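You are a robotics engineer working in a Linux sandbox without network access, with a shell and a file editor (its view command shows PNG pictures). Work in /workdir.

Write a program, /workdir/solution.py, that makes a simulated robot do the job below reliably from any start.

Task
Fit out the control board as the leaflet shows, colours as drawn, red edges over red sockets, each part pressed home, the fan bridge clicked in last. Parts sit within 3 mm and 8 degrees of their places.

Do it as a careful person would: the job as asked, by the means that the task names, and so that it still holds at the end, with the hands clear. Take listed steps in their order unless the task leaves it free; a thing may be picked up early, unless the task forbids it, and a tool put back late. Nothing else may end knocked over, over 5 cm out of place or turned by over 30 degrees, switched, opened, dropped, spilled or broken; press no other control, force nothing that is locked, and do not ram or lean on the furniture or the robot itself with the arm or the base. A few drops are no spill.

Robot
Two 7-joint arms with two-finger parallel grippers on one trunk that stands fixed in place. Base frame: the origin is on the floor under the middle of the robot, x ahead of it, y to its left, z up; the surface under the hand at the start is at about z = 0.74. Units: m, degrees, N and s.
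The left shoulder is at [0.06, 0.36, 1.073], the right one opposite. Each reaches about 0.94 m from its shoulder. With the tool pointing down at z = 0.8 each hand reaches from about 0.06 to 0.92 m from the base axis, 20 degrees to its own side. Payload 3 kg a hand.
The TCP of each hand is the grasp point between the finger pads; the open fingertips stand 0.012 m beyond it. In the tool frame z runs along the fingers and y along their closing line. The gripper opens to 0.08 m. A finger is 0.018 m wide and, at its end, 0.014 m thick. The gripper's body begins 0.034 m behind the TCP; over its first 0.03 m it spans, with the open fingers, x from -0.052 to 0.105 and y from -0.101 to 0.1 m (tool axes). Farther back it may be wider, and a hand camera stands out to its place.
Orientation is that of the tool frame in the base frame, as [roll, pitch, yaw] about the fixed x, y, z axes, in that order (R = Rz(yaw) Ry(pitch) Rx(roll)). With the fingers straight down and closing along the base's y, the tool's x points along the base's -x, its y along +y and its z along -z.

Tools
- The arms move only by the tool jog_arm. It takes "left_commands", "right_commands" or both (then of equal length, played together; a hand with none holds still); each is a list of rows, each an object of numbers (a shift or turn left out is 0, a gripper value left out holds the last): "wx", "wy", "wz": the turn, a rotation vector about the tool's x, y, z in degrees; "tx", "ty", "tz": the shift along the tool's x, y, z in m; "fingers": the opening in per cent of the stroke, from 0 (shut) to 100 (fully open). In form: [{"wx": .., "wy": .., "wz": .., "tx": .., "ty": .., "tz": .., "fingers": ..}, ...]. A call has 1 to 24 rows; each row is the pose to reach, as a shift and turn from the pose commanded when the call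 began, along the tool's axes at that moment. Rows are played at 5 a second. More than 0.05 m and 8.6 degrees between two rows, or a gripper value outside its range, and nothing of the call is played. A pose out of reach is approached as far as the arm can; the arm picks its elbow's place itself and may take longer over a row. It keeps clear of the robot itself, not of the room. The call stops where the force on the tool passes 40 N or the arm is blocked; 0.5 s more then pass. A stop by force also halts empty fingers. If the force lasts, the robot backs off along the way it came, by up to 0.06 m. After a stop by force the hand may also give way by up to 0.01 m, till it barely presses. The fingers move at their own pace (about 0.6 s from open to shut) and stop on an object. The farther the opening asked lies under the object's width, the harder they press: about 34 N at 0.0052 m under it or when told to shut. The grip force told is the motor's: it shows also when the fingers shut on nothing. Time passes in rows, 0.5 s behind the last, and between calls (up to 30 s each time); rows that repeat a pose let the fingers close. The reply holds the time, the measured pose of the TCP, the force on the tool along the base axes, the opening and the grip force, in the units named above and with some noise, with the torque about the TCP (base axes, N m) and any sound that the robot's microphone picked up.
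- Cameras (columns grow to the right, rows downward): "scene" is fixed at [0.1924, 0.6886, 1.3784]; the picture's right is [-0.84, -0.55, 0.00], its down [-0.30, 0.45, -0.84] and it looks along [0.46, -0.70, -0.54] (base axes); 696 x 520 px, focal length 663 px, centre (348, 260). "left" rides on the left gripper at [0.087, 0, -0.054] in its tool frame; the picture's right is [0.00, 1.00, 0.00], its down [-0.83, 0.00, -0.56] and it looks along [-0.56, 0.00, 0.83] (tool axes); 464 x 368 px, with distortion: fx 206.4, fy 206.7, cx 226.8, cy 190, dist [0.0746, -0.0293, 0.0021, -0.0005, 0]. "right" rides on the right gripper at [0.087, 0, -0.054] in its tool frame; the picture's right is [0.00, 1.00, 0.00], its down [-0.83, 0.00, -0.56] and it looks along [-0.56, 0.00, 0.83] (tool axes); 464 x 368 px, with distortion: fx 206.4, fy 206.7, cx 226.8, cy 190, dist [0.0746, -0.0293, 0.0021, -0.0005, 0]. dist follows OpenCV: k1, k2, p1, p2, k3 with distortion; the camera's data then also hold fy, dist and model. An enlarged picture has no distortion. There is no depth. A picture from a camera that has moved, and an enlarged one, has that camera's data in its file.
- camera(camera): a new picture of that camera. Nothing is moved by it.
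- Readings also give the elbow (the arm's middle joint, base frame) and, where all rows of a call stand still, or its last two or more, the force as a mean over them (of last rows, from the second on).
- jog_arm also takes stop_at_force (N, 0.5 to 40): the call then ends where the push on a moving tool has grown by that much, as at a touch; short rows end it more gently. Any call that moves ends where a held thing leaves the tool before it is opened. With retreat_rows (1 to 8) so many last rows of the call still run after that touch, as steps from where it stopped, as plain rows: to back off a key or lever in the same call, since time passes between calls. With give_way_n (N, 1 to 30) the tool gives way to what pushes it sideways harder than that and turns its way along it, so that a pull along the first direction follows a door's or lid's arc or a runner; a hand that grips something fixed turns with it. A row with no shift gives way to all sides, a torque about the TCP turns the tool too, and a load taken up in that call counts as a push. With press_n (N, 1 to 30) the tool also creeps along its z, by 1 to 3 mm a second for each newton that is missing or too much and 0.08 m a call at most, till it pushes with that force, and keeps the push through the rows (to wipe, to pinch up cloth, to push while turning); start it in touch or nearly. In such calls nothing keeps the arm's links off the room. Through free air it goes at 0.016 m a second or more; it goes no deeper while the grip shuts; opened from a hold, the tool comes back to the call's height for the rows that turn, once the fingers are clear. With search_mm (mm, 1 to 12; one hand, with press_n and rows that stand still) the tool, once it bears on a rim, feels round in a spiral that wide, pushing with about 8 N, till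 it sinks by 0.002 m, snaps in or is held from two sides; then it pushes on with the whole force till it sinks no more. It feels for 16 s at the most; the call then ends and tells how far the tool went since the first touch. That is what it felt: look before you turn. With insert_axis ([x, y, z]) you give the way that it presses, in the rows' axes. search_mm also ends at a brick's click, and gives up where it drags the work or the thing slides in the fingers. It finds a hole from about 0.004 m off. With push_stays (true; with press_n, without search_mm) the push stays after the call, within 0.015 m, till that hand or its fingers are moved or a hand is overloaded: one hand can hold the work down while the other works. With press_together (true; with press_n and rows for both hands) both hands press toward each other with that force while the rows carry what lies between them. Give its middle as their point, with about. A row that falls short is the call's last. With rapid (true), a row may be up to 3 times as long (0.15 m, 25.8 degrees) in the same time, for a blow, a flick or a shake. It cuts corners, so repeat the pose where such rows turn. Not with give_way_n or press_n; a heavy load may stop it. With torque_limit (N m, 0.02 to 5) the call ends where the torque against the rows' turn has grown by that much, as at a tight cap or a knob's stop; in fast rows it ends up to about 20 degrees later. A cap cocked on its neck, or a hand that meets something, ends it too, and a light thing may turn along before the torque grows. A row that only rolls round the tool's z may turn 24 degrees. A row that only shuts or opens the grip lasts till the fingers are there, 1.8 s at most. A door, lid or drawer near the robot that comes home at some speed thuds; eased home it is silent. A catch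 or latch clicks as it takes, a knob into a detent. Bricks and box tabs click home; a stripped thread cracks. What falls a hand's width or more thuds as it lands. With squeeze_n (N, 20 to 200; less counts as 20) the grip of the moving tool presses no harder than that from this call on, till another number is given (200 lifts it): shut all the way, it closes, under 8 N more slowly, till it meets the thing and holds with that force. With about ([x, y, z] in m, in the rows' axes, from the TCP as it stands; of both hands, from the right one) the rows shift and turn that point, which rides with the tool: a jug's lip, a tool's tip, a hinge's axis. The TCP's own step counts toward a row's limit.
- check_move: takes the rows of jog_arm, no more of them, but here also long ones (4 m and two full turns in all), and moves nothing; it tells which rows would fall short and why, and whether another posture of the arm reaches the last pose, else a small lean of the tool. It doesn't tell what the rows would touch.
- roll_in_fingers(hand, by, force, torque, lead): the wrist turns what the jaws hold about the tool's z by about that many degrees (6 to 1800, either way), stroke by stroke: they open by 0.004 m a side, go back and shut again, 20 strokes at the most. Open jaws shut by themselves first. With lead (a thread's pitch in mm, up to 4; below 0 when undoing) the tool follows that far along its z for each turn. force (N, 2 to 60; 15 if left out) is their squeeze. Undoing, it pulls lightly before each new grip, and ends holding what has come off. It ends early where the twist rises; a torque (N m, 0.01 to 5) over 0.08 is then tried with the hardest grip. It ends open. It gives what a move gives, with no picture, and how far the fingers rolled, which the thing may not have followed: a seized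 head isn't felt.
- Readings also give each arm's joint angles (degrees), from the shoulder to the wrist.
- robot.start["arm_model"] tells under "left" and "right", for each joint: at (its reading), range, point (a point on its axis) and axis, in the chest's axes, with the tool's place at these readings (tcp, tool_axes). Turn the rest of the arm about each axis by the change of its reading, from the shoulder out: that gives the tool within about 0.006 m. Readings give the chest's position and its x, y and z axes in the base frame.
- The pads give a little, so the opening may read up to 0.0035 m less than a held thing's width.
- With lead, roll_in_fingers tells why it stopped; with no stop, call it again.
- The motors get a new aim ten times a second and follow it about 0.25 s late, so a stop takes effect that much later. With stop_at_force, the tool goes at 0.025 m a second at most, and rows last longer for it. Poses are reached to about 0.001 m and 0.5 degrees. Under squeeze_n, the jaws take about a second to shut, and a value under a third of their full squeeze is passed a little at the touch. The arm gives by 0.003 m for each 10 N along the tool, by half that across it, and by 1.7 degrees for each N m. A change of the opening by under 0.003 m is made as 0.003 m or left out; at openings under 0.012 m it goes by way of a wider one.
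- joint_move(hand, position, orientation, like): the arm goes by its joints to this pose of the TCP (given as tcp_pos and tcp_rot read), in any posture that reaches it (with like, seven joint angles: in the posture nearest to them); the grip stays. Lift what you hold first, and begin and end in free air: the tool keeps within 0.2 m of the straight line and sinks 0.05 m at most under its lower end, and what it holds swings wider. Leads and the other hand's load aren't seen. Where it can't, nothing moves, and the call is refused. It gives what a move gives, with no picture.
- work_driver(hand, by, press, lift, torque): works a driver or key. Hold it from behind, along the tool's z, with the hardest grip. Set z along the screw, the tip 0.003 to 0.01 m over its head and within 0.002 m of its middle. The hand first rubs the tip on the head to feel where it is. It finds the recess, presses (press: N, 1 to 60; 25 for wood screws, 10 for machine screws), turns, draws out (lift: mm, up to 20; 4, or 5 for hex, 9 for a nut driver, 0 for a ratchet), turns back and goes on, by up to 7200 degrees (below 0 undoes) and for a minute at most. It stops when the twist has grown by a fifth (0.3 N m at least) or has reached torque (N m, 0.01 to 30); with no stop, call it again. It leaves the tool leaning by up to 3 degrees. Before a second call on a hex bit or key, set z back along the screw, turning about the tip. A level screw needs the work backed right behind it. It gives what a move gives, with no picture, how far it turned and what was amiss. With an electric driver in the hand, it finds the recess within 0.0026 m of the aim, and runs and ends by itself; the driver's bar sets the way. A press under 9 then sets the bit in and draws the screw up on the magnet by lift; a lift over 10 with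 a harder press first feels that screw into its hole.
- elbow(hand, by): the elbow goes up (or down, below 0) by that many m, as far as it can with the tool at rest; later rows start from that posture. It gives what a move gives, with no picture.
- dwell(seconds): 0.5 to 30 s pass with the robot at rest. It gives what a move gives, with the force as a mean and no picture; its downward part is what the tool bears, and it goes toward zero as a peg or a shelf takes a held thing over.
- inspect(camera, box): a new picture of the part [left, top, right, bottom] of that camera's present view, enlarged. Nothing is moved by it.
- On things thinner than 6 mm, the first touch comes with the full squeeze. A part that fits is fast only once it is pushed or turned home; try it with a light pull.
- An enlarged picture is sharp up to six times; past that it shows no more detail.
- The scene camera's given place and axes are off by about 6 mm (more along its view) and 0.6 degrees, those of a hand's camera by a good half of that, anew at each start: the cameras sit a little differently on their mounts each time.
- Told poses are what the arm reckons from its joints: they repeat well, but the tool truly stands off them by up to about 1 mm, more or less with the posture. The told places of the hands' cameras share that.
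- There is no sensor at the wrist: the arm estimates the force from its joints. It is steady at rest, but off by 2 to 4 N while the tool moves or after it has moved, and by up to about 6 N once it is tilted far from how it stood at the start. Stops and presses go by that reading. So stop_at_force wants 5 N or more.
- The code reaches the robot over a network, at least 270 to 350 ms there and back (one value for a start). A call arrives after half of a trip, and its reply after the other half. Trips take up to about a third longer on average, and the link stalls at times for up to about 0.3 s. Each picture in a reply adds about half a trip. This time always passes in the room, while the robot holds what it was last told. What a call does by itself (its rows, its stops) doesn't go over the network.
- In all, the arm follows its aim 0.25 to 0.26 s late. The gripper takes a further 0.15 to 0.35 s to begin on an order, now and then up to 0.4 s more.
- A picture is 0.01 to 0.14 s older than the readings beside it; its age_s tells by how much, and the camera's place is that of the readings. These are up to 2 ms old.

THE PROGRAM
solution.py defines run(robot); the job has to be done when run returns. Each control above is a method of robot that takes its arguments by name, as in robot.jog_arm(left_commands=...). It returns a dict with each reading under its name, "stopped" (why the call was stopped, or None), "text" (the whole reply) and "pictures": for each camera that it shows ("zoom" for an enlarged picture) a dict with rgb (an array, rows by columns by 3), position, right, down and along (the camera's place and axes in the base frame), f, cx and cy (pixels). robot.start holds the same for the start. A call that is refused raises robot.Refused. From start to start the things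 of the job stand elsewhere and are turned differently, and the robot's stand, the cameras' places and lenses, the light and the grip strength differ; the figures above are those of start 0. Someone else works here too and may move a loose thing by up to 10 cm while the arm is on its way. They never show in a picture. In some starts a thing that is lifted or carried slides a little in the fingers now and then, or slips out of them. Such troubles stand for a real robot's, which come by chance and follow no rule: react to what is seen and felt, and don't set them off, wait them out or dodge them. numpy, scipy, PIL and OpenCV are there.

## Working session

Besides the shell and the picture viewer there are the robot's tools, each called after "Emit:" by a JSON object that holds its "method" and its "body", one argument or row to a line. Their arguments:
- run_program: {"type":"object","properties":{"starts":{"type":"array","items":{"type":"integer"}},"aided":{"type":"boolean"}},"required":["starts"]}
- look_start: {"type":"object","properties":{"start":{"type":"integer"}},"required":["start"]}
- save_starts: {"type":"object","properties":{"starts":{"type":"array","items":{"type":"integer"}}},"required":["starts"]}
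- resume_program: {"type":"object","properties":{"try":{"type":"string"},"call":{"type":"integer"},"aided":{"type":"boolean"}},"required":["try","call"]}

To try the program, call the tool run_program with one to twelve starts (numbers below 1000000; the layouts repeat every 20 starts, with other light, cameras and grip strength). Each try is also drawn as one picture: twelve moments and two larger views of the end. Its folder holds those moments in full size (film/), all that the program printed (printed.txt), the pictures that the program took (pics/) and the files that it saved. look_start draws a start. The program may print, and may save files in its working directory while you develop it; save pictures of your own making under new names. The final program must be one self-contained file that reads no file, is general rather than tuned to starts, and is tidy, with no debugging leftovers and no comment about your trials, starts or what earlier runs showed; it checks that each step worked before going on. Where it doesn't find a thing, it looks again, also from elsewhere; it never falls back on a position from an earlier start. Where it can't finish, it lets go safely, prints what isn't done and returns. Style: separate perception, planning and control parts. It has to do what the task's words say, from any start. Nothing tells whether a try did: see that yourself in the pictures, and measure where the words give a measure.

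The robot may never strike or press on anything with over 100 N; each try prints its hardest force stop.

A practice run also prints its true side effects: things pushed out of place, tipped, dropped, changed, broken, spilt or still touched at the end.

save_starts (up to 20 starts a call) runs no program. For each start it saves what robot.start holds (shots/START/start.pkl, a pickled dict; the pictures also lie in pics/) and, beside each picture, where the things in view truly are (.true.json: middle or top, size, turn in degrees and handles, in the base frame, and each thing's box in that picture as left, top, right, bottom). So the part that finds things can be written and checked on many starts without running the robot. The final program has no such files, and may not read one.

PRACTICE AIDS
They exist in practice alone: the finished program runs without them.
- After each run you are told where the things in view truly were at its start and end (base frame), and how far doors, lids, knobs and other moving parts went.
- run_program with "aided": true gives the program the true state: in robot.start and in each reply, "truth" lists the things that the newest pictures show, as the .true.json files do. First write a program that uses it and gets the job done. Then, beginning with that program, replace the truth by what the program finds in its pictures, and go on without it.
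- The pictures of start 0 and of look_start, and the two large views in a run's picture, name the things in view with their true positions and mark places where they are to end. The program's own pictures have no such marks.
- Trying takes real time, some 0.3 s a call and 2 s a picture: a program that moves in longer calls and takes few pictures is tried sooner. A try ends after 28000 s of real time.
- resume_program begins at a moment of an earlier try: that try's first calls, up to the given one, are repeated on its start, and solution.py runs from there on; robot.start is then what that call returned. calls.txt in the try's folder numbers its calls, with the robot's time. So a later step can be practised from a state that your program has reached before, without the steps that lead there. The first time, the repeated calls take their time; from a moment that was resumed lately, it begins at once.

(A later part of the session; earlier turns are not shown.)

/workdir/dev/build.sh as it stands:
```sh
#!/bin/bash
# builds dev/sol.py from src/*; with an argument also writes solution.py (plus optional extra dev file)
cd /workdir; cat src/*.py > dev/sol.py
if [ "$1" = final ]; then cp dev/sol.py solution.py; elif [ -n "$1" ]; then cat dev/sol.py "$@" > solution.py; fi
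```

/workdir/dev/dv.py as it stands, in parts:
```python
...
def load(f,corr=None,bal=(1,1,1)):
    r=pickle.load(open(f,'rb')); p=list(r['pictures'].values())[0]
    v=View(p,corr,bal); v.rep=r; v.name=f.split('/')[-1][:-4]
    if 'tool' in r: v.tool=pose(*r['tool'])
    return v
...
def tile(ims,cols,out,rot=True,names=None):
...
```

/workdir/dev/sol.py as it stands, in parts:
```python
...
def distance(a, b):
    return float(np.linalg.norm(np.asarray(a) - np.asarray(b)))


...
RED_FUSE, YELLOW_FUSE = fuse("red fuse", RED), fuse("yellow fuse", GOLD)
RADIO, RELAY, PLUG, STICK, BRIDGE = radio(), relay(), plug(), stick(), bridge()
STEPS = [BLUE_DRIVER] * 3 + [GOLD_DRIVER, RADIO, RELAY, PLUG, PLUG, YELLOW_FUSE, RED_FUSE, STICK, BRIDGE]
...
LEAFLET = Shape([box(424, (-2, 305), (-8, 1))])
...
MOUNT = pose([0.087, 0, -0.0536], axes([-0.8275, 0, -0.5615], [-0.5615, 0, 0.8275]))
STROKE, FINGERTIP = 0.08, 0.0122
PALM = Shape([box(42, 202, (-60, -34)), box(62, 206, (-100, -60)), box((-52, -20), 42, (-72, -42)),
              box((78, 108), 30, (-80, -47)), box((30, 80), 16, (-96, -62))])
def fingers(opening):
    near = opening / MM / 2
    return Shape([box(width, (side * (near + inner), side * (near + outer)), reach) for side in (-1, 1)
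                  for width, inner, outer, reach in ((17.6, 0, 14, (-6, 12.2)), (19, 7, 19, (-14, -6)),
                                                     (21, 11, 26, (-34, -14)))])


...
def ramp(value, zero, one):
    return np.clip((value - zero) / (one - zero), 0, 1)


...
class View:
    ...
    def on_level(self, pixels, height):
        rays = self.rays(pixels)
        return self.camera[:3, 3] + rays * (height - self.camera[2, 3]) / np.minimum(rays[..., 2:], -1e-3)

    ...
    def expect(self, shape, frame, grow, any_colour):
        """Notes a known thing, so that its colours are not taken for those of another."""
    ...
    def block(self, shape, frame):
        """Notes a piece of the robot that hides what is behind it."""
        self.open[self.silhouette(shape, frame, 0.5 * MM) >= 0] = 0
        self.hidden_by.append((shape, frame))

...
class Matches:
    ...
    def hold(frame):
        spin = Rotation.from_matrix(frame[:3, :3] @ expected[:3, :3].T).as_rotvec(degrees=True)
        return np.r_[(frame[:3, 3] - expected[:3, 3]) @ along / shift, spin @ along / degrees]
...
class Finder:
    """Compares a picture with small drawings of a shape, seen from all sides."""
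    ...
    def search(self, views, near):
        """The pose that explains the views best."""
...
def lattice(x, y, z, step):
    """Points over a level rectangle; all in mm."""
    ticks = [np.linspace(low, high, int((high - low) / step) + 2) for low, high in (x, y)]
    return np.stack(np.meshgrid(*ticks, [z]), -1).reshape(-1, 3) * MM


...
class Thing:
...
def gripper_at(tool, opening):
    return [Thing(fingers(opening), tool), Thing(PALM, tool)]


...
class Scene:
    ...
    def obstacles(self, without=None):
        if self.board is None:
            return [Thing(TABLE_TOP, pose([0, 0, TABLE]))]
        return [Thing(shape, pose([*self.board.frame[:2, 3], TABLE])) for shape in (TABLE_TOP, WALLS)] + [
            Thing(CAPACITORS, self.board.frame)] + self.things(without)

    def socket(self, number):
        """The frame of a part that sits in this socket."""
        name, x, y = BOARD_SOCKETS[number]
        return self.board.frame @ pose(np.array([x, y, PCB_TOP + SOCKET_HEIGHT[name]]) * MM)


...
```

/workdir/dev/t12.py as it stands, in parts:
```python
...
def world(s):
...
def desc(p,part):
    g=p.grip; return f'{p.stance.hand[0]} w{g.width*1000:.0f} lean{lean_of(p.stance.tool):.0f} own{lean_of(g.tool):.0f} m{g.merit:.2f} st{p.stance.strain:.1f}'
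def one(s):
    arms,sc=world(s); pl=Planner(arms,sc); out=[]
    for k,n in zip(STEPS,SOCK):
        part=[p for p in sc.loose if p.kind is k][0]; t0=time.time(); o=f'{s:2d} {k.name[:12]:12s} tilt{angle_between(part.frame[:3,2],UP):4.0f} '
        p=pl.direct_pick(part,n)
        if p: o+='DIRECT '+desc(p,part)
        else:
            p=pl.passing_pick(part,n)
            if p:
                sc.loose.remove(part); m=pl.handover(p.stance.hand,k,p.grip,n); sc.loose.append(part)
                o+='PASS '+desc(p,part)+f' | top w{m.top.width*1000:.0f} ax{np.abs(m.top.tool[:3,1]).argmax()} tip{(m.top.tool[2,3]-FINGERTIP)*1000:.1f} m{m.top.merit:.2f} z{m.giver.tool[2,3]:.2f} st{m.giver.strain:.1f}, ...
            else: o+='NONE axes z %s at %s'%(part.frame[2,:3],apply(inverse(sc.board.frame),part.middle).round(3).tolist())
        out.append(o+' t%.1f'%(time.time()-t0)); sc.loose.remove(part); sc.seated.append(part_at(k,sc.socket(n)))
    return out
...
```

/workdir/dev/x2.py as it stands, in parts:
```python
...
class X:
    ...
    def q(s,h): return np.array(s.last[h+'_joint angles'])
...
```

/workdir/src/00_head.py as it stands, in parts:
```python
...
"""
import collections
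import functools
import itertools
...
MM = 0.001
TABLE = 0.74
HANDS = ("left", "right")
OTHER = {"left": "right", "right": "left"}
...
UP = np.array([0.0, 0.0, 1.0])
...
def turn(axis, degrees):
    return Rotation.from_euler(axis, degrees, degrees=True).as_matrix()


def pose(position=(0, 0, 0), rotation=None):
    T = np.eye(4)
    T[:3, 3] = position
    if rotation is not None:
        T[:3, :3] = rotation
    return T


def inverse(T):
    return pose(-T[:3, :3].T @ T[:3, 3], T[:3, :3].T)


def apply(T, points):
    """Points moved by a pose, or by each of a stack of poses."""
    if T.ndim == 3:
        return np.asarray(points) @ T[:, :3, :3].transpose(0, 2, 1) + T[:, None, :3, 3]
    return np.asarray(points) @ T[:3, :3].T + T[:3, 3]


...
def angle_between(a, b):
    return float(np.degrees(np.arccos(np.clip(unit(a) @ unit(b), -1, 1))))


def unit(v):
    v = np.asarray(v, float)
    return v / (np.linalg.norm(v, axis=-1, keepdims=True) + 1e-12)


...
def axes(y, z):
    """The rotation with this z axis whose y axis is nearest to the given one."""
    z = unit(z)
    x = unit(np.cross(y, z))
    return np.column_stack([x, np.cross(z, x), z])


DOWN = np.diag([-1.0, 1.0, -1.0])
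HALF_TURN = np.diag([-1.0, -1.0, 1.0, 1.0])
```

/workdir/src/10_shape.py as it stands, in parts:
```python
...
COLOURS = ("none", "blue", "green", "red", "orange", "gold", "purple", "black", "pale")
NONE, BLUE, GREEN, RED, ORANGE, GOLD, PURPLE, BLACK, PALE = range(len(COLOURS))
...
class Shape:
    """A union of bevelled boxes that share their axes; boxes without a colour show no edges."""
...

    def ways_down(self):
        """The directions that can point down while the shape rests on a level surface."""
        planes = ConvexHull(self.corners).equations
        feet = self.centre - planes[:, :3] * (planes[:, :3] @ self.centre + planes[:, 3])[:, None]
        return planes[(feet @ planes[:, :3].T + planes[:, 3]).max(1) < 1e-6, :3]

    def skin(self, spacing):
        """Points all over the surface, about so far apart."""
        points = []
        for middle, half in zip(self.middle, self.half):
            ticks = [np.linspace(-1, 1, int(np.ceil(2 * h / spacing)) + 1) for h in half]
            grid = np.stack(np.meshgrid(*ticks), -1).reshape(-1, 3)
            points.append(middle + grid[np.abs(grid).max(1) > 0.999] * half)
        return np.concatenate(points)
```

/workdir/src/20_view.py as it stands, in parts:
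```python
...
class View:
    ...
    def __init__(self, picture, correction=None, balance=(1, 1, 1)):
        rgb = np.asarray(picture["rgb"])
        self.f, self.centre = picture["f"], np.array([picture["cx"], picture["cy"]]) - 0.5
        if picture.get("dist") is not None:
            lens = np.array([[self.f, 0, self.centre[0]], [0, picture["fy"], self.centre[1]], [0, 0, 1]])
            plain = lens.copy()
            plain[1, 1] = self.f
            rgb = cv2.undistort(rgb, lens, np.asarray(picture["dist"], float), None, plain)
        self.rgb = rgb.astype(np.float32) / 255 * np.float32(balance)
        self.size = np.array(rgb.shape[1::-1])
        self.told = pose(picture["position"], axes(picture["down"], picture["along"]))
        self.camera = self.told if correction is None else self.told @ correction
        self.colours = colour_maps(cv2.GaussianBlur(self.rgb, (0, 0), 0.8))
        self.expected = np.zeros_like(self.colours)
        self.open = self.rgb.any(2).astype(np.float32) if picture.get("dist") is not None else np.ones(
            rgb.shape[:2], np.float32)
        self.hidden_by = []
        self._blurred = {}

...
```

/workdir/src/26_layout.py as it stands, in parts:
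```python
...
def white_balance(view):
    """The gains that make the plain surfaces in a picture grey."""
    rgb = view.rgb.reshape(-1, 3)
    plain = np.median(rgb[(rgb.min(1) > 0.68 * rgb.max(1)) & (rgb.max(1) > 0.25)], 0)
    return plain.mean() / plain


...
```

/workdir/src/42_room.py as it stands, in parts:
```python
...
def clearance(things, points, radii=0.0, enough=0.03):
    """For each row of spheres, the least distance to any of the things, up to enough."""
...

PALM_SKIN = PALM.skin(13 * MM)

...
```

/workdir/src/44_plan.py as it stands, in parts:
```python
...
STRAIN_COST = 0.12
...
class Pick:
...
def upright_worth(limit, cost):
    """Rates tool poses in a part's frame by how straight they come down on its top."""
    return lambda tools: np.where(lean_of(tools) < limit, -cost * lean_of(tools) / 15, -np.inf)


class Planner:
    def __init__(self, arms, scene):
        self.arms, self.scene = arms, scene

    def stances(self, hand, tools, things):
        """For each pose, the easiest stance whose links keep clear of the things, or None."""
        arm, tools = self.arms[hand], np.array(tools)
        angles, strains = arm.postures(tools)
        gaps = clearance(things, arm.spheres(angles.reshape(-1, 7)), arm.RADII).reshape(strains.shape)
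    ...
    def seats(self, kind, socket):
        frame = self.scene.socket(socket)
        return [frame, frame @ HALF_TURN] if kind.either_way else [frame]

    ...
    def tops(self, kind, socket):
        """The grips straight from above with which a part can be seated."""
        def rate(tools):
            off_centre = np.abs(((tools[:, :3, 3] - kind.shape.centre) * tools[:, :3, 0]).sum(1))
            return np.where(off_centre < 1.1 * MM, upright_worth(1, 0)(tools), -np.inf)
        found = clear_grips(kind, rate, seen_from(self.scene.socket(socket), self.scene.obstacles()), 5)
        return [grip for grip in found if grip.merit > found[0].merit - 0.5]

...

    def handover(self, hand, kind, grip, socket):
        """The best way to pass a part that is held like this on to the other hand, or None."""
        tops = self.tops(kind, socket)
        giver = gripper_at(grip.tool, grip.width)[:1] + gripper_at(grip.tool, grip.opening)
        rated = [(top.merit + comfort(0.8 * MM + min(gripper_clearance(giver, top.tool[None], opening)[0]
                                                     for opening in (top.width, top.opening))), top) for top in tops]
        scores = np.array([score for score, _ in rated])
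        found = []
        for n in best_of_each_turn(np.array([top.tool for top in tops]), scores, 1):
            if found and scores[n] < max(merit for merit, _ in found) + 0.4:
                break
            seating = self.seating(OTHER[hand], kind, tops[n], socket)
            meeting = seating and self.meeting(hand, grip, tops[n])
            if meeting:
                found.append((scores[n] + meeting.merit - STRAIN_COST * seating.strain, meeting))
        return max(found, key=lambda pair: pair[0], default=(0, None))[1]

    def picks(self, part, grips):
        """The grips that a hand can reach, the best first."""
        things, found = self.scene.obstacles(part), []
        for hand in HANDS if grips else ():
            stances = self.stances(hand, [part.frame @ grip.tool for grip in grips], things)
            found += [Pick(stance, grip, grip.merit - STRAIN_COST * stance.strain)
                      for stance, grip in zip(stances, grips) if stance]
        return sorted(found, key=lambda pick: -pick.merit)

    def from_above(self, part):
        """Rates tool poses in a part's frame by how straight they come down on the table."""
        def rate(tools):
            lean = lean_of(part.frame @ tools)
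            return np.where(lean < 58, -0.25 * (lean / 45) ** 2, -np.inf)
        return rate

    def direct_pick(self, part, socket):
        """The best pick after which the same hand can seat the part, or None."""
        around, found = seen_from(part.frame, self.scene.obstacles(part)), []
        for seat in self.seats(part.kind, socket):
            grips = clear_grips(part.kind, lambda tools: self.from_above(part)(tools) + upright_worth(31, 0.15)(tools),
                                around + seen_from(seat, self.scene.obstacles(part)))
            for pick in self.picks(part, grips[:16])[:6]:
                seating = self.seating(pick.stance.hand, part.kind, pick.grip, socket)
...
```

View /workdir/v/a.png

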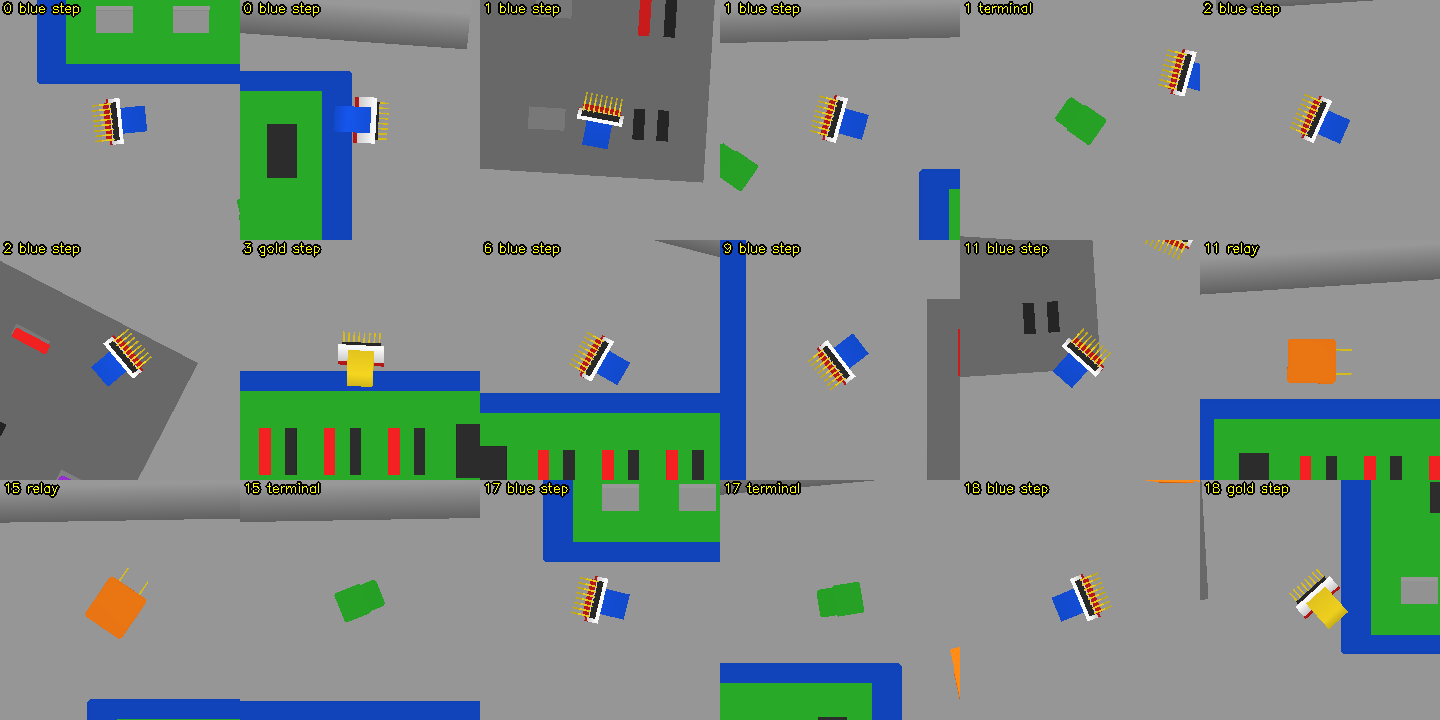

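```bash
cd /workdir; python - <<'E'
p='src/42_room.py'; s=open(p).read()
i=s.index('PALM_SKIN =')
s=s[:i]+'''def finger_skin(boxes, spacing):
    """Points on the shut fingers, and the way that each moves as they open."""
    points = [Shape([piece]).skin(spacing) for piece in boxes]
    sides = np.repeat(np.sign(boxes[:, 1]), [len(some) for some in points])
    return np.concatenate(points), np.outer(sides, [0, 0.5, 0])


PALM_SKIN = PALM.skin(13 * MM)
FINGER_SKIN, TIP_SKIN = finger_skin(fingers(0).boxes, 4.5 * MM), finger_skin(fingers(0).boxes[::3], 6.2 * MM)


def finger_clearance(things, tools, openings, skin=FINGER_SKIN, enough=5 * MM):
    return clearance(things, apply(tools, skin[0] + skin[1] * np.reshape(openings, (-1, 1, 1))), 0, enough)


def gripper_clearance(things, tools, openings, enough=5 * MM):
    """For each pose of a gripper, its distance from the things; the palm is kept farther off than the fingers."""
    return np.minimum(finger_clearance(things, tools, openings, enough=enough),
                      clearance(things, apply(tools, PALM_SKIN), 3 * MM, enough))


def comfort(gap):
    """The worth of a gap: nothing is lost where it is wide, and all where it is too tight."""
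    return np.where(gap < 1.2 * MM, -np.inf, -0.8 * ramp(gap, 4.5 * MM, 1.2 * MM) ** 2)


# ======================================================================================
# Planning: grips
# ======================================================================================

@dataclass(eq=False)
class Grip:
    """The tool's pose in the frame of a part, the width between the pads there, and how good the hold is."""
    tool: np.ndarray
    width: float
    merit: float = 0.0

    @property
    def opening(self):
        return float(opening_for(self.width))


def opening_for(width):
    return np.maximum(width + 7 * MM, 14 * MM)


def on_pad(x, z):
    return (np.abs(x) < 7.6 * MM) & (z > -4 * MM) & (z < 11 * MM)


def grips_across(kind, hold, axis):
    """All ways to close the fingers square on two faces of one box of a part."""
    middle, half = hold[:3], hold[3:6]
    ticks = [[0] if k == axis else np.arange(-h + 0.4 * MM, h, 0.8 * MM) for k, h in enumerate(half)]
    face = np.stack(np.meshgrid(*ticks), -1).reshape(-1, 3)
    skin = kind.shape.skin(1.5 * MM) - middle
    wider = skin[np.abs(skin[:, axis]) > half[axis] + 0.7 * MM]
    places = np.stack(np.meshgrid(np.arange(-12, 13, 2), [0], np.arange(-26, 11, 1.5)), -1).reshape(-1, 3) * MM
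    closing = np.eye(3)[axis]
    for degrees in range(0, 360, 15):
        rotation = axes(closing, np.roll(closing, 1)) @ turn("y", degrees)
        area = 0.64 * on_pad(*((face @ rotation)[:, k] - places[:, k, None] for k in (0, 2))).sum(1)
        x, z = ((wider @ rotation)[:, k] - places[:, k, None] for k in (0, 2))
        in_the_way = ((np.abs(x) < 10.8 * MM) & (z < FINGERTIP + 2 * MM)).any(1)
        too_deep = (skin @ rotation)[:, 2].min() - places[:, 2] < -28 * MM
        for n in np.flatnonzero((area > 8) & ~in_the_way & ~too_deep):
            tool = pose(middle + rotation @ places[n], rotation)
            off_centre = abs((tool[:3, 3] - kind.shape.centre) @ rotation[:, 0])
            yield tool, 2 * half[axis], np.sqrt(min(area[n], 120) / 120) - 12 * off_centre


@functools.cache
def square_grips(kind):
    """Tool poses, widths and merits of all grips that lie flat on a part."""
    found = [grip for hold in kind.holds for axis in range(3) if 2 * hold[3 + axis] < STROKE - 12 * MM
             for grip in grips_across(kind, hold, axis)]
    return tuple(map(np.array, zip(*found)))


def rough_grips(part):
    """The same for grips from about above that need not lie flat: the part turns as the jaws shut."""
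    skin, found = part.shape.skin(part.shape.radius / 12) - part.shape.centre, []
    for yaw, tilt, lean in itertools.product(range(0, 180, 10), (0, -15, 15, -30, 30), (0, -8, 8, -16, 16, -24, 24)):
        rotation = part.frame[:3, :3].T @ turn("z", yaw) @ DOWN @ turn("yx", (tilt, lean))
        askew = np.degrees(np.arccos(min(np.abs(rotation[:, 1]).max(), 1)))
        x, y, z = (skin @ rotation).T
        for aside, back in itertools.product(np.array([0, -3, 3]) * MM, np.arange(2, 16, 3) * MM) if askew < 36 else ():
            between = (np.abs(x - aside) < 9.5 * MM) & (z + back < FINGERTIP + MM)
            touched = on_pad(x - aside, z + back)
            if touched.sum() < 20:
                continue
            low, high = y[between].min(), y[between].max()
            missed = max(y[touched].min() - low, high - y[touched].max())
            if missed < 2 * MM and high - low < STROKE - 12 * MM:
                tool = pose(part.shape.centre + rotation @ [aside, (low + high) / 2, -back], rotation)
                found.append((tool, high - low, 0.6 - (askew / 30) ** 2 - 40 * (back + abs(aside)) - 200 * missed))
    return tuple(map(np.array, zip(*found)))


def best_of_each(keys, scores):
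    """The numbers of the best among those with like keys, the best first."""
    order = np.argsort(-scores)[:np.isfinite(scores).sum()]
    if len(order) == 0:
        return order
    return order[np.sort(np.unique(np.rint(keys[order]).astype(int), axis=0, return_index=True)[1])]


def turn_keys(tools):
    return 20 * np.reshape(tools[:, :3, :3], (len(tools), 9))


def lean_of(tools):
    """How far tools point away from straight down, in degrees."""
    return np.degrees(np.arccos(np.clip(-tools[..., 2, 2], -1, 1)))


def seen_from(frame, things):
    return [Thing(thing.shape, inverse(frame) @ thing.frame) for thing in things]


def clear_grips(grips, rate, things):
    """The best grips of each orientation and depth that keep clear of things given in the part's frame.

    rate(tools) gives what each pose is worth besides its hold and its room.
    """
    tools, widths, merits = grips
    merits = merits + rate(tools)
    tools, widths, merits = (values[np.isfinite(merits)] for values in (tools, widths, merits))
    depths = (tools[:, :3, 3] * tools[:, :3, 2]).sum(1)
    chosen = best_of_each(np.column_stack([turn_keys(tools), depths / (2.2 * MM), widths / (4 * MM)]),
                          merits + comfort(finger_clearance(things, tools, opening_for(widths), TIP_SKIN)))
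    tools = np.concatenate([tools[chosen], tools[chosen] @ HALF_TURN])
    widths, merits = np.tile(widths[chosen], 2), np.tile(merits[chosen], 2)
    merits = merits + comfort(np.minimum(finger_clearance(things, tools, widths),
                                         gripper_clearance(things, tools, opening_for(widths))))
    return [Grip(tools[n], widths[n], merits[n]) for n in np.argsort(-merits) if np.isfinite(merits[n])]


def unlike(grips, scores=None):
    """The best grip of each orientation, the best first."""
    scores = np.array([grip.merit for grip in grips] if scores is None else scores)
    return best_of_each(turn_keys(np.reshape([grip.tool for grip in grips], (-1, 4, 4))), scores)
'''
open(p,'w').write(s)
p='src/00_head.py'; s=open(p).read(); s=s.replace("import collections\n",""); open(p,'w').write(s)
p='src/10_shape.py'; s=open(p).read()
i=s.index('    def ways_down'); j=s.index('    def skin')
s=s[:i]+'''    def ways_down(self):
        """The directions that can point down while the shape rests firmly on a level surface."""
        ways, corners = np.unique(ConvexHull(self.corners).equations[:, :3].round(4), axis=0), self.corners - self.centre
        tipped = turn("yz", [(10, around) for around in range(0, 360, 45)])[:, :, 2]
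        return [way for way in ways
                if (corners @ axes(way + [0.3, 0.5, 0.7], way) @ tipped.T).max(0).min() > (corners @ way).max()]

'''+s[j:]
open(p,'w').write(s)
p='src/44_plan.py'; s=open(p).read()
s=s.replace('''        found = clear_grips(kind, rate, seen_from(self.scene.socket(socket), self.scene.obstacles()), 5)
        return [grip for grip in found if grip.merit > found[0].merit - 0.5]''','''        found = clear_grips(square_grips(kind), rate, seen_from(self.scene.socket(socket), self.scene.obstacles()))
        return [grip for grip in found if grip.merit > found[0].merit - 0.5]''')
i=s.index('    def handover(')
s=s[:i]+'''    def handover(self, hand, kind, grip, socket):
        """The best way to pass a part that is held like this on to the other hand, or None."""
        tops, found = self.tops(kind, socket), []
        if not tops:
            return None
        tools, widths = np.array([top.tool for top in tops]), np.array([top.width for top in tops])
        giver = gripper_at(grip.tool, grip.width)[:1] + gripper_at(grip.tool, grip.opening)
        gaps = np.minimum(finger_clearance(giver, tools, widths), gripper_clearance(giver, tools, opening_for(widths)))
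        scores = np.array([top.merit for top in tops]) + comfort(gaps + 0.8 * MM)
        for n in unlike(tops, scores):
            if found and scores[n] < max(merit for merit, _ in found) + 0.4:
                break
            seating = self.seating(OTHER[hand], kind, tops[n], socket)
            meeting = seating and self.meeting(hand, grip, tops[n])
            if meeting:
                found.append((scores[n] + meeting.merit - STRAIN_COST * seating.strain, meeting))
        return max(found, key=lambda pair: pair[0], default=(0, None))[1]

    def picks(self, part, grips):
        """The best of the grips that a hand can reach, the best first."""
        things, found = self.scene.obstacles(part), []
        grips = [grips[n] for n in unlike(grips)[:20]]
        for hand in HANDS if grips else ():
            stances = self.stances(hand, [part.frame @ grip.tool for grip in grips], things)
            found += [Pick(stance, grip, grip.merit - STRAIN_COST * stance.strain)
                      for stance, grip in zip(stances, grips) if stance]
        return sorted(found, key=lambda pick: -pick.merit)

    def direct_pick(self, part, socket):
        """The best pick after which the same hand can seat the part, or None."""
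        things, found = self.scene.obstacles(part), []
        for seat in self.seats(part.kind, socket):
            grips = clear_grips(square_grips(part.kind),
                                lambda tools: from_above(part.frame @ tools) + upright_worth(31, 0.15)(tools),
                                seen_from(part.frame, things) + seen_from(seat, things))
            for pick in self.picks(part, grips)[:6]:
                seating = self.seating(pick.stance.hand, part.kind, pick.grip, socket)
                if seating:
                    found.append(Pick(pick.stance, pick.grip, pick.merit - STRAIN_COST * seating.strain))
        return max(found, key=lambda pick: pick.merit, default=None)

    def passing_pick(self, part, socket):
        """The best pick after which the other hand can take the part over, or None."""
        around, grips = seen_from(part.frame, self.scene.obstacles(part)), []
        for top in self.tops(part.kind, socket):
            def rate(tools):
                apart = tools[:, :3, 2] @ top.tool[:3, 2] < 0.1
                return np.where(apart, top.merit - 1, -np.inf) + from_above(part.frame @ tools)
            taker = gripper_at(top.tool, top.width)[:1] + gripper_at(top.tool, top.opening)
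            grips += clear_grips(square_grips(part.kind), rate, around + taker)
        for pick in self.picks(part, grips)[:5]:
            if self.handover(pick.stance.hand, part.kind, pick.grip, socket):
                return pick
        return None

    def any_pick(self, part):
        """The best pick that merely lifts the part, or None."""
        around = seen_from(part.frame, self.scene.obstacles(part))
        grips = [grip for some in (square_grips(part.kind), rough_grips(part)) if some
                 for grip in clear_grips(some, lambda tools: from_above(part.frame @ tools), around)]
        return next(iter(self.picks(part, grips)), None)

    def pick(self, part, socket):
        """A pick that leads on to the socket if there is a good one, else one to move the part to a better place."""
        found = None
        for plan, worth in ((self.direct_pick, 0.3), (self.passing_pick, 0), (lambda *_: self.any_pick(part), -1)):
            if found is None or found.merit < worth + 0.5:
                pick = plan(part, socket)
                if pick and (found is None or pick.merit + worth > found.merit):
                    found = Pick(pick.stance, pick.grip, pick.merit + worth)
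        return found

    def free_spots(self):
        """Places on the table with room all round, the best first."""
        spots = apply(self.scene.board.frame, lattice((-400, 400), (-150, 60), 10, 20))
        room = clearance(self.scene.things(), spots[:, None], enough=0.075)
        room = np.minimum(room, clearance([self.scene.leaflet], spots[:, None], enough=0.15) / 2)
        worth = room - 0.04 * np.linalg.norm(spots - apply(self.scene.board.frame, [0, -0.03, 0]), axis=1)
        return spots[best_of_each(spots / 0.06, worth)]

    def putting_down(self, hand, kind, grip):
        """The stance that lays a held part on a free spot, upright if it can be, or None."""
        things, ways = self.scene.obstacles(), kind.shape.ways_down()
        downs = [unit(way + share * unit(grip.tool[:3, 2] - way)) for way in ways for share in (0, 0.3)]
        costs = [angle_between(down, grip.tool[:3, 2]) + 25 * (n % 2) - 45 * (down[2] < -0.99) + 60 * abs(
            down @ grip.tool[:3, 1]) for n, down in enumerate(downs)]
        for down in (downs[n] for n in np.argsort(costs)[:5]):
            level = DOWN @ axes(grip.tool[:3, 1], down).T
            height = -(kind.shape.corners @ level.T)[:, 2].min()
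            rest = pose([*-(level @ kind.shape.centre)[:2], height], level)
            frames = np.array([pose([*spot[:2], TABLE], turn("z", yaw)) @ rest
                               for spot in self.free_spots()[:12] for yaw in (0, 90, 180, 270)])
            gaps = np.minimum(gripper_clearance(things, frames @ grip.tool, grip.opening + 6 * MM),
                              clearance(self.scene.things(), apply(frames, kind.shape.skin(6 * MM)), 15 * MM))
            clear = np.flatnonzero(gaps > 0.8 * MM)
            stances = self.stances(hand, frames[clear] @ grip.tool, things) if len(clear) else []
            found = [(stance.strain + 0.05 * n, stance) for n, stance in zip(clear, stances) if stance]
            if found:
                return min(found, key=lambda pair: pair[0])[1]
        return None
'''
s=s.replace('''class Planner:''','''def from_above(tools):
    """Rates tool poses by how straight they come down on the table."""
    return np.where(lean_of(tools) < 58, -0.25 * (lean_of(tools) / 45) ** 2, -np.inf)


class Planner:''')
open(p,'w').write(s)
E
cd dev; ./build.sh; python - <<'E'
s=open('t12.py').read()
s=s.replace("""            else: o+='NONE axes z %s at %s'%(part.frame[2,:3],apply(inverse(sc.board.frame),part.middle).round(3).tolist())
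""","""            else:
                o+='NONE at %s'%(apply(inverse(sc.board.frame),part.middle).round(3).tolist()); p=pl.any_pick(part)
                if p:
                    o+=' ANY '+desc(p,part)+' close %s'%p.grip.tool[:3,1]; sc.loose.remove(part); st=pl.putting_down(p.stance.hand,k,p.grip); sc.loose.append(part)
                    if st:
                        part.frame=st.tool@inverse(p.grip.tool); q=pl.pick(part,n); o+=' -> %s tilt %.0f then %.2f'%(apply(inverse(sc.board.frame),part.middle),angle_between(part.frame[:3,2],UP),q.merit if q else -9)
""")
open('t12.py','w').write(s)
E
OMP_NUM_THREADS=1 python -c "
from dv import *
for k in set(STEPS): print(k.name,np.round(k.shape.ways_down(),2).tolist())"
OMP_NUM_THREADS=1 python t12.py "range(20)" > o12.txt; grep -c PASS o12.txt; grep -c DIRECT o12.txt; grep NONE o12.txt
```

```text
terminal plug [[-1.0, -0.0, -0.0], [-1.0, 0.0, -0.1], [0.0, -1.0, 0.0], [-0.0, -0.74, -0.67], [0.0, 0.0, -1.0], [-0.0, -0.0, 1.0], [-0.0, 1.0, -0.06], [-0.0, 1.0, -0.0], [1.0, 0.0, -0.1], [1.0, -0.0, 0.0]]
blue stepper driver [[-0.98, 0.0, 0.22], [-0.0, -1.0, 0.0], [-0.0, -0.97, -0.26], [-0.0, -0.93, 0.36], [0.0, -0.0, -1.0], [-0.0, -0.0, 1.0], [-0.0, 0.93, 0.36], [0.0, 0.97, -0.26], [0.0, 1.0, 0.0], [0.01, -1.0, 0.0], [0.01, 1.0, 0.0], [0.01, -0.97, -0.25], [0.01, 0.97, -0.25], [0.01, -0.94, 0.35], [0.01, 0.94, 0.35], [0.96, 0.0, -0.29], [0.98, 0.0, 0.21]]
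firmware stick [[-1.0, -0.0, -0.0], [0.0, -1.0, 0.0], [-0.0, -0.0, -1.0], [-0.0, -0.0, 1.0], [0.0, 1.0, -0.0], [1.0, -0.0, -0.0]]
fan bridge [[-1.0, -0.0, -0.0], [-1.0, -0.02, -0.0], [-1.0, 0.02, 0.0], [-1.0, 0.0, 0.07], [0.0, -1.0, 0.0], [-0.0, -1.0, 0.09], [0.0, -0.95, -0.32], [-0.0, -0.0, -1.0], [0.0, 0.0, 1.0], [-0.0, 0.95, -0.32], [-0.0, 1.0, 0.09], [-0.0, 1.0, 0.0], [1.0, -0.0, 0.07], [1.0, -0.02, -0.0], [1.0, 0.02, -0.0], [1.0, 0.0, 0.0]]
relay [[-1.0, -0.0, -0.0], [0.0, -1.0, 0.0], [-0.0, -0.0, -1.0], [-0.0, -0.0, 1.0], [0.0, 1.0, -0.0], [1.0, -0.0, -0.0]]
yellow fuse [[-1.0, 0.0, -0.06], [0.0, -1.0, 0.0], [-0.0, -1.0, -0.06], [-0.0, -0.0, -1.0], [0.0, 0.0, 1.0], [0.0, 0.97, -0.24], [-0.0, 1.0, -0.06], [-0.0, 1.0, -0.0], [1.0, 0.0, -0.06]]
radio module [[-1.0, -0.0, -0.0], [-0.95, 0.0, -0.3], [-0.88, 0.0, 0.48], [-0.0, -1.0, 0.0], [-0.0, -0.97, -0.26], [-0.0, -0.97, 0.26], [0.0, -0.0, -1.0], [-0.0, 0.0, 1.0], [-0.0, 0.97, 0.26], [-0.0, 0.97, -0.26], [0.0, 1.0, 0.0], [0.0, -1.0, 0.0], [0.0, 1.0, -0.0], [0.01, -0.97, -0.25], [0.01, 0.97, -0.25], [0.01, -0.97, 0.25], [0.01, 0.97, 0.25], [0.89, -0.0, 0.46], [0.96, 0.0, -0.28], [1.0, 0.0, -0.0]]
gold stepper driver [[-0.98, 0.0, 0.22], [-0.0, -1.0, 0.0], [-0.0, -0.97, -0.26], [-0.0, -0.93, 0.36], [0.0, -0.0, -1.0], [-0.0, -0.0, 1.0], [-0.0, 0.93, 0.36], [0.0, 0.97, -0.26], [0.0, 1.0, 0.0], [0.01, -1.0, 0.0], [0.01, 1.0, 0.0], [0.01, -0.97, -0.25], [0.01, 0.97, -0.25], [0.01, -0.94, 0.35], [0.01, 0.94, 0.35], [0.96, 0.0, -0.29], [0.98, 0.0, 0.21]]
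red fuse [[-1.0, 0.0, -0.06], [0.0, -1.0, 0.0], [-0.0, -1.0, -0.06], [-0.0, -0.0, -1.0], [0.0, 0.0, 1.0], [0.0, 0.97, -0.24], [-0.0, 1.0, -0.06], [-0.0, 1.0, -0.0], [1.0, 0.0, -0.06]]
119
103
 0 blue stepper tilt 106 NONE at [-0.073, -0.098, 0.009] ANY r w25 lean8 own98 m0.01 st0.3 close [-0.14  0.09 -0.99] -> [-0.15 -0.15  0.01] tilt 103 then 0.04 t2.3
 0 blue stepper tilt  59 NONE at [0.119, 0.055, 0.012] ANY r w26 lean16 own75 m-1.09 st0.2 close [-0.26 -0.07  0.96] -> [-0.15 -0.15  0.01] tilt 85 then -0.26 t1.7
 1 blue stepper tilt 105 NONE at [-0.225, -0.062, 0.009] ANY l w23 lean0 own105 m-0.12 st0.2 close [-0.26  0.02 -0.96] -> [0.2  0.02 0.01] tilt 103 then 0.08 t2.4
 1 blue stepper tilt 107 NONE at [-0.154, 0.104, 0.01] ANY l w25 lean8 own99 m-0.00 st0.2 close [-0.15  0.11 -0.98] -> [0.2  0.02 0.01] tilt 103 then 0.05 t2.4
 1 terminal plu tilt  90 NONE at [-0.208, 0.081, 0.007] ANY l w16 lean15 own75 m0.83 st0.3 close [1. 0. 0.] -> [0.2  0.02 0.01] tilt 90 then -0.05 t2.6
 2 blue stepper tilt 106 NONE at [-0.19, 0.102, 0.009] ANY l w13 lean31 own75 m0.19 st0.6 close [ 0. -1.  0.] -> [-0.13 -0.15  0.01] tilt 103 then 0.12 t3.4
 2 blue stepper tilt 107 NONE at [0.326, -0.066, 0.013] ANY r w23 lean2 own105 m0.40 st0.2 close [0. 1. 0.] -> [ 0.09 -0.15  0.01] tilt 103 then 0.07 t4.2
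 3 gold stepper tilt  63 NONE at [0.025, 0.085, 0.012] ANY r w23 lean12 own75 m0.29 st0.4 close [0. 1. 0.] -> [ 0.17 -0.15  0.01] tilt 103 then 0.06 t2.3
 6 blue stepper tilt 106 NONE at [-0.026, 0.096, 0.009] ANY r w23 lean15 own106 m-0.30 st0.2 close [-0.28  0.01 -0.96] -> [-0.36 -0.15  0.01] tilt 103 then 0.04 t1.9
 9 blue stepper tilt 106 NONE at [0.162, -0.001, 0.009] ANY r w13 lean2 own105 m0.49 st0.2 close [ 0. -1.  0.] -> [ 0.01 -0.15  0.01] tilt 103 then 0.11 t3.9
11 blue stepper tilt 106 NONE at [-0.207, -0.047, 0.009] ANY l w13 lean1 own105 m0.00 st0.2 close [0. 1. 0.] -> [-0.28 -0.13  0.01] tilt 103 then 0.13 t2.4
11 relay        tilt  90 NONE at [-0.047, 0.099, 0.008] ANY r w32 lean0 own90 m0.24 st0.4 close [ 0.03 -0.01  1.  ] -> [-0.01 -0.15  0.01] tilt 90 then 0.75 t4.9
15 relay        tilt  90 NONE at [-0.098, 0.129, 0.008] ANY l w22 lean15 own75 m0.89 st0.3 close [-1.  0.  0.] -> [-0.15 -0.15  0.01] tilt 90 then 0.75 t6.5
15 terminal plu tilt  90 NONE at [-0.024, 0.13, 0.007] ANY r w23 lean0 own90 m0.16 st0.5 close [-0.04  0.    1.  ] -> [-0.15 -0.15  0.01] tilt 90 then -0.07 t2.6
17 blue stepper tilt 106 NONE at [-0.086, -0.099, 0.009] ANY l w25 lean8 own98 m-0.01 st0.3 close [-0.15  0.08 -0.99] -> [-0.15 -0.15  0.01] tilt 103 then 0.04 t1.7
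17 terminal plu tilt  90 NONE at [0.084, 0.111, 0.007] ANY r w23 lean0 own90 m0.15 st0.3 close [-0.04  0.   -1.  ] -> [ 0.01 -0.15  0.01] tilt 90 then -0.06 t2.5
18 blue stepper tilt 107 NONE at [0.198, 0.019, 0.01] ANY r w13 lean2 own105 m0.49 st0.2 close [ 0. -1.  0.] -> [-0.05 -0.15  0.01] tilt 103 then 0.12 t3.6
18 gold stepper tilt  70 NONE at [-0.125, -0.053, 0.01] ANY l w23 lean10 own60 m0.04 st0.3 close [ 0. -1.  0.] -> [-0.05 -0.15  0.01] tilt 103 then 0.04 t1.8
```

```bash
cd /workdir/dev; grep -n "def ways_down" -A7 sol.py; OMP_NUM_THREADS=1 python -c "
from dv import *
sh=RED_FUSE.shape; way=np.array([0,0,-1.]); c=sh.corners-sh.centre
tipped = turn('yz', [(10, around) for around in range(0, 360, 45)])[:, :, 2]
print(tipped); print((c @ axes(way + [0.3, 0.5, 0.7], way) @ tipped.T).max(0)*1000,(c@way).max()*1000)"
```

```text
179:    def ways_down(self):
180-        """The directions that can point down while the shape rests firmly on a level surface."""
181-        ways, corners = np.unique(ConvexHull(self.corners).equations[:, :3].round(4), axis=0), self.corners - self.centre
182-        tipped = turn("yz", [(10, around) for around in range(0, 360, 45)])[:, :, 2]
183-        return [way for way in ways
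184-                if (corners @ axes(way + [0.3, 0.5, 0.7], way) @ tipped.T).max(0).min() > (corners @ way).max()]
185-
186-    def skin(self, spacing):
[[ 0.17  0.    0.98]
 [ 0.12  0.12  0.98]
 [ 0.    0.17  0.98]
 [-0.12  0.12  0.98]
 [-0.17  0.    0.98]
 [-0.12 -0.12  0.98]
 [-0.   -0.17  0.98]
 [ 0.12 -0.12  0.98]]
[10.57  9.82 10.16 10.7  10.57  9.82 10.16 10.7 ] 9.600000000000001
```

```bash
cd /workdir; sed -i 's/for around in range(0, 360, 45)\])/for around in range(0, 360, 5)])/' src/10_shape.py
python - <<'E'
p='src/26_layout.py'; s=open(p).read()
i=s.index('@dataclass\nclass Sighting')
s=s[:i]+'''@dataclass
class Sighting:
    """A patch on the table that nothing known accounts for: its length, and its areas by colour."""
    point: np.ndarray
    length: float
    areas: np.ndarray


def standing_out(view):
    """Where a picture is vivid, or much darker than its surroundings."""
    value = view.rgb.max(2)
    small = cv2.resize((value * 200).astype(np.uint8), None, fx=0.2, fy=0.2, interpolation=cv2.INTER_AREA)
    around = cv2.resize(cv2.medianBlur(small, 2 * int(view.f / 40) + 3), value.shape[::-1]) / 200
    marks = view.colours.copy()
    marks[..., [NONE, PALE]] = 0
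    marks[..., BLACK] *= value < 0.45 * around
    return marks * view.open[..., None]


def sightings(view):
    fresh = standing_out(view) * (1 - view.expected)
    mask = cv2.morphologyEx((fresh.max(2) > 0.5).astype(np.uint8), cv2.MORPH_CLOSE, np.ones((3, 3), np.uint8))
    count, labels, stats, centres = cv2.connectedComponentsWithStats(mask)
    found = []
    for n in range(1, count):
        point = view.on_level(centres[n], TABLE + 0.012)
        pixel = apply(inverse(view.camera), point)[2] / view.f
        steep = angle_between(view.camera[:3, 3] - point, UP) < 62
        if steep and stats[n, 4] * pixel ** 2 > 30e-6 and stats[n, 2:4].max() * pixel < 0.22:
            found.append(Sighting(point, stats[n, 2:4].max() * pixel, fresh[labels == n].sum(0) * pixel ** 2))
    return found
'''
open(p,'w').write(s)
E
cd dev; ./build.sh; cat > t11.py <<'E'
from t12 import *
cal=pickle.load(open('calib1.pkl','rb'))
def one(s):
    cv2.setNumThreads(1); arms,sc=world(s); hit=[0]*12; extra=[]; info=[]
    for h,n in [('right','right_mid'),('left','left_side0'),('left','left_side1'),('right','right_side0'),('right','right_side1')]:
        bal=white_balance(load(f'../data/{s}/{h}_side0.pkl'))
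        v=load(f'../data/{s}/{n}.pkl',cal[s,h],bal); T=v.told@inverse(MOUNT); v.block(fingers(0.08),T); v.block(Shape(PALM.boxes[:2]),T)
        v.expect(sc.board.shape,sc.board.frame,3*MM,True); v.expect(LEAFLET,sc.leaflet.frame,10*MM,True)
        for t in sc.holders: v.expect(Shape([np.r_[b[:7],BLACK] for b in t.shape.boxes]),t.frame,5*MM,False)
        for g in sightings(v):
            d=[distance(g.point,p.middle)-(0.07 if p.kind is BRIDGE else 0) for p in sc.loose]; k=np.argmin(d); off=g.point-sc.board.frame[:3,3]
            if d[k]<0.02: hit[k]+=1; info.append((sc.loose[k].kind.name,g.length,g.areas*1e6,d[k]))
            elif -0.235<off[0]<0.34 and -0.55<off[1]<0.52: extra.append(f'{n[0]}{n[-1]} {(off[:2]*1000).round().astype(int)} {COLOURS[g.areas.argmax()]} {g.areas.sum()*1e6:.0f}/{g.length*1000:.0f}')
    return s,[(p.kind.name,c) for p,c in zip(sc.loose,hit) if c<1],extra,info
if __name__=='__main__':
    R=Pool(2).map(one,range(20))
    for r in R: print(r[0],r[1],len(r[2]),r[2][:5])
    I=[i for r in R for i in r[3]]
    for n in KN:
        Q=[i for i in I if i[0]==n]; print(n,'len',np.percentile([i[1]*1000 for i in Q],[0,10,50,100]).round(),'vivid',np.percentile([i[2][1:7].sum() for i in Q],[0,10,50,100]).round(),'d',np.percentile([i[3]*1000 for i in Q],[50,90]).round())
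E
OMP_NUM_THREADS=1 python t11.py
```

```text
0 [] 6 ['rd [-199   22] black 31/30', 'l0 [-159  100] black 35/31', 'l0 [-158  303] black 36/32', 'r0 [-155 -418] black 36/32', 'r0 [-155 -297] black 36/32']
1 [] 6 ['rd [-194   25] black 30/30', 'rd [ 321 -217] orange 45/15', 'l0 [-156  105] black 37/32', 'l0 [-156  228] black 37/32', 'l0 [-156  313] black 38/33']
2 [] 4 ['l0 [-138   95] black 36/32', 'l0 [-139  217] black 36/32', 'l0 [-138  301] black 37/33', 'r0 [-146 -419] black 34/31']
3 [] 6 ['l0 [-149  102] black 35/31', 'l0 [-150  222] black 35/31', 'l0 [-150  305] black 36/32', 'r0 [-144 -411] black 34/31', 'r0 [-145 -294] black 34/31']
4 [] 3 ['l0 [-155  102] black 36/32', 'l0 [-157  223] black 36/32', 'r0 [-145 -404] black 32/30']
5 [] 4 ['rd [-193   23] black 30/30', 'l0 [-151  104] black 36/32', 'l0 [-151  310] black 37/33', 'r0 [-148 -417] black 35/32']
6 [] 8 ['rd [-197   20] black 29/30', 'rd [ 60 296] black 87/24', 'l0 [-148  100] black 36/32', 'l0 [-148  221] black 35/32', 'l0 [-147  305] black 37/33']
7 [] 6 ['l0 [-146  102] black 33/29', 'l0 [-147  222] black 35/31', 'l0 [-147  306] black 37/33', 'r0 [-145 -418] black 34/31', 'r0 [-146 -299] black 34/31']
8 [] 4 ['rd [-194   25] black 30/30', 'l0 [-148  109] black 35/31', 'l0 [-148  312] black 36/32', 'r0 [-150 -416] black 36/32']
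9 [] 9 ['rd [-203 -171] black 31/29', 'rd [-204  -59] black 31/29', 'rd [-204   20] black 32/30', 'l0 [-150   98] black 34/31', 'l0 [-152  297] black 35/32']
10 [] 4 ['rd [-191   24] black 30/30', 'l0 [-148  226] black 36/32', 'l0 [-147  313] black 31/30', 'r0 [-147 -416] black 35/31']
11 [] 6 ['rd [-194   26] black 30/30', 'l0 [-161  224] black 36/32', 'l0 [-162  309] black 38/33', 'l1 [  29 -130] orange 39/11', 'r0 [-151 -413] black 35/31']
12 [] 3 ['l0 [-146  226] black 35/31', 'l0 [-146  309] black 36/32', 'r0 [-143 -413] black 34/31']
13 [] 5 ['rd [-190   25] black 31/30', 'l0 [-146  107] black 36/32', 'l0 [-147  228] black 35/31', 'l0 [-147  312] black 37/33', 'r0 [-145 -415] black 35/31']
14 [] 7 ['rd [-196 -165] black 30/29', 'rd [-196   23] black 31/30', 'l0 [-157  101] black 37/32', 'l0 [-157  226] black 40/36', 'l0 [-156  310] black 38/33']
15 [] 5 ['rd [-199 -168] black 31/29', 'rd [-200  -56] black 31/29', 'rd [-200   23] black 32/30', 'l0 [-155  305] black 38/33', 'r0 [-154 -421] black 37/32']
16 [] 4 ['rd [-190 -164] black 33/33', 'l0 [-143  107] black 34/31', 'l0 [-148  306] black 35/32', 'r0 [-147 -416] black 35/31']
17 [] 6 ['l0 [-154   97] black 36/32', 'l0 [-156  218] black 36/32', 'l1 [  62 -137] orange 358/30', 'r0 [-156 -417] black 36/32', 'r0 [-155 -296] black 36/32']
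18 [] 5 ['rd [-200 -165] black 30/29', 'l0 [-153  223] black 37/32', 'l0 [-154  308] black 38/33', 'r0 [-155 -418] black 36/32', 'r1 [ 59 125] red 99/13']
19 [] 6 ['rd [-201 -167] black 31/29', 'rd [-202  -55] black 31/29', 'l0 [-152  302] black 36/32', 'r0 [-156 -421] black 37/32', 'r0 [-158 -298] black 37/32']
blue stepper driver len [ 8. 15. 22. 46.] vivid [  0.  17. 176. 428.] d [ 7. 13.]
gold stepper driver len [ 8. 14. 22. 43.] vivid [  0.   5. 120. 435.] d [ 7. 14.]
radio module len [10. 18. 26. 36.] vivid [  8.  25. 105. 437.] d [10. 14.]
relay len [24. 29. 34. 44.] vivid [ 121.  610.  877. 1251.] d [ 6. 12.]
terminal plug len [14. 19. 24. 45.] vivid [  0. 209. 284. 484.] d [ 6. 10.]
yellow fuse len [13. 16. 20. 27.] vivid [ 30.  65. 144. 237.] d [5. 6.]
red fuse len [15. 18. 20. 30.] vivid [ 38.  99. 171. 292.] d [5. 7.]
firmware stick len [ 9. 16. 21. 35.] vivid [ 34. 152. 277. 412.] d [15. 17.]
fan bridge len [ 45.  89. 153. 214.] vivid [ 733. 1856. 3265. 4406.] d [-47. -19.]
```

```bash
cd /workdir; python - <<'E'
p='src/20_view.py'; s=open(p).read()
s=s.replace('''        rgb = np.asarray(picture["rgb"])
''','''        rgb = np.asarray(picture["rgb"])
        self.open = np.ones(rgb.shape[:2], np.float32)
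''').replace('''            rgb = cv2.undistort(rgb, lens, np.asarray(picture["dist"], float), None, plain)
''','''            rgb, inside = (cv2.undistort(image, lens, np.asarray(picture["dist"], float), None, plain)
                           for image in (rgb, self.open))
            self.open = cv2.erode(np.float32(inside > 0.99), np.ones((3, 3)))
''').replace('''        self.open = self.rgb.any(2).astype(np.float32) if picture.get("dist") is not None else np.ones(
            rgb.shape[:2], np.float32)
''','')
open(p,'w').write(s)
E
cd dev; ./build.sh; cat > t14.py <<'E'
from t12 import *
cal=pickle.load(open('calib1.pkl','rb'))
KS=[k for k in dict.fromkeys(STEPS) if k is not BRIDGE]; FF={k:Finder(k.shape) for k in KS}
def one(s):
    cv2.setNumThreads(1); out=[]; arms,sc=world(s)
    bal={h:white_balance(load(f'../data/{s}/{h}_side0.pkl')) for h in HANDS}
    for r in P:
        if r[0]!=s or 'bridge' in r[2]: continue
        f=f'../data/{s}/{r[1]}_0.pkl'; h=pickle.load(open(f,'rb'))['hand']
        vs=[load(g,cal[s,h],bal[h]) for g in (f,f.replace('_0.pkl','_1.pkl'))]
        for v in vs:
            v.expect(sc.board.shape,sc.board.frame,2.5*MM,False); v.block(fingers(0.08),v.told@inverse(MOUNT)); v.expect(LEAFLET,sc.leaflet.frame,10*MM,True)
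        c=apply(r[8],KN[r[2]].shape.centre); G=[[g for g in sightings(v) if distance(g.point,c)<0.02] for v in vs]
        A=sum(g.areas for gg in G for g in gg)/2*1e6
        g=max(G[0],key=lambda g:g.areas.sum()) if G[0] else None
        ms={k.name:FF[k].search(vs,g.point if g else c) for k in KS if np.ndim(A) and A[k.colour]>6}
        out.append((s,r[1],r[2],A,{n:(m.score,m.support,m.colour,distance(m.frame[:3,3],r[8][:3,3])) for n,m in ms.items()},distance(g.point,c) if g else 9))
    return out
if __name__=='__main__':
    R=[o for oo in Pool(2).map(one,range(20)) for o in oo]; pickle.dump(R,open('ident.pkl','wb'))
E
OMP_NUM_THREADS=1 python t14.py; python - <<'E'
import pickle,numpy as np
np.set_printoptions(precision=2,suppress=True,linewidth=200)
R=pickle.load(open('/workdir/dev/ident.pkl','rb'))
for n in sorted(set(r[2] for r in R)):
    Q=[r for r in R if r[2]==n]; print(n,'areas min',np.min([r[3] for r in Q],0)[1:8].round(),'max',np.max([r[3] for r in Q],0)[1:8].round(),'d',max(r[5] for r in Q).__round__(3))
    print('   own',np.min([r[4].get(n,(0,0,0,9))[:3] for r in Q],0),'err',max(r[4].get(n,(0,0,0,9))[3] for r in Q).__round__(4))
    for o in sorted(set(k for r in Q for k in r[4])-{n}):
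        W=[r for r in Q if o in r[4]]; print('     vs',o,len(W),np.max([r[4][o][:3] for r in W],0),'margin %.2f'%min(r[4].get(n,(0,))[0]-r[4][o][0] for r in W))
E
```

```text
blue stepper driver areas min [56.  0.  0.  1. 34.  0. 32.] max [251.   0.  51.  22.  88.   0. 178.] d 0.013
   own [0.25 0.33 0.31] err 0.0158
     vs gold stepper driver 60 [0.3  0.89 0.27] margin 0.16
     vs radio module 60 [0.08 0.33 0.13] margin 0.19
     vs red fuse 49 [ 0.03  0.32 -0.26] margin 0.27
     vs relay 38 [-0.11  0.22 -0.62] margin 0.40
     vs yellow fuse 60 [0.14 0.44 0.23] margin 0.23Traceback (most recent call last):
  File "<stdin>", line 5, in <module>
    return _wrapreduction(a, np.minimum, 'min', axis, None, out,
                          keepdims=keepdims, initial=initial, where=where)
    return ufunc.reduce(obj, axis, dtype, out, **passkwargs)
           ~~~~~~~~~~~~^^^^^^^^^^^^^^^^^^^^^^^^^^^^^^^^^^^^^
ValueError: setting an array element with a sequence. The requested array has an inhomogeneous shape after 1 dimensions. The detected shape was (20,) + inhomogeneous part.
```

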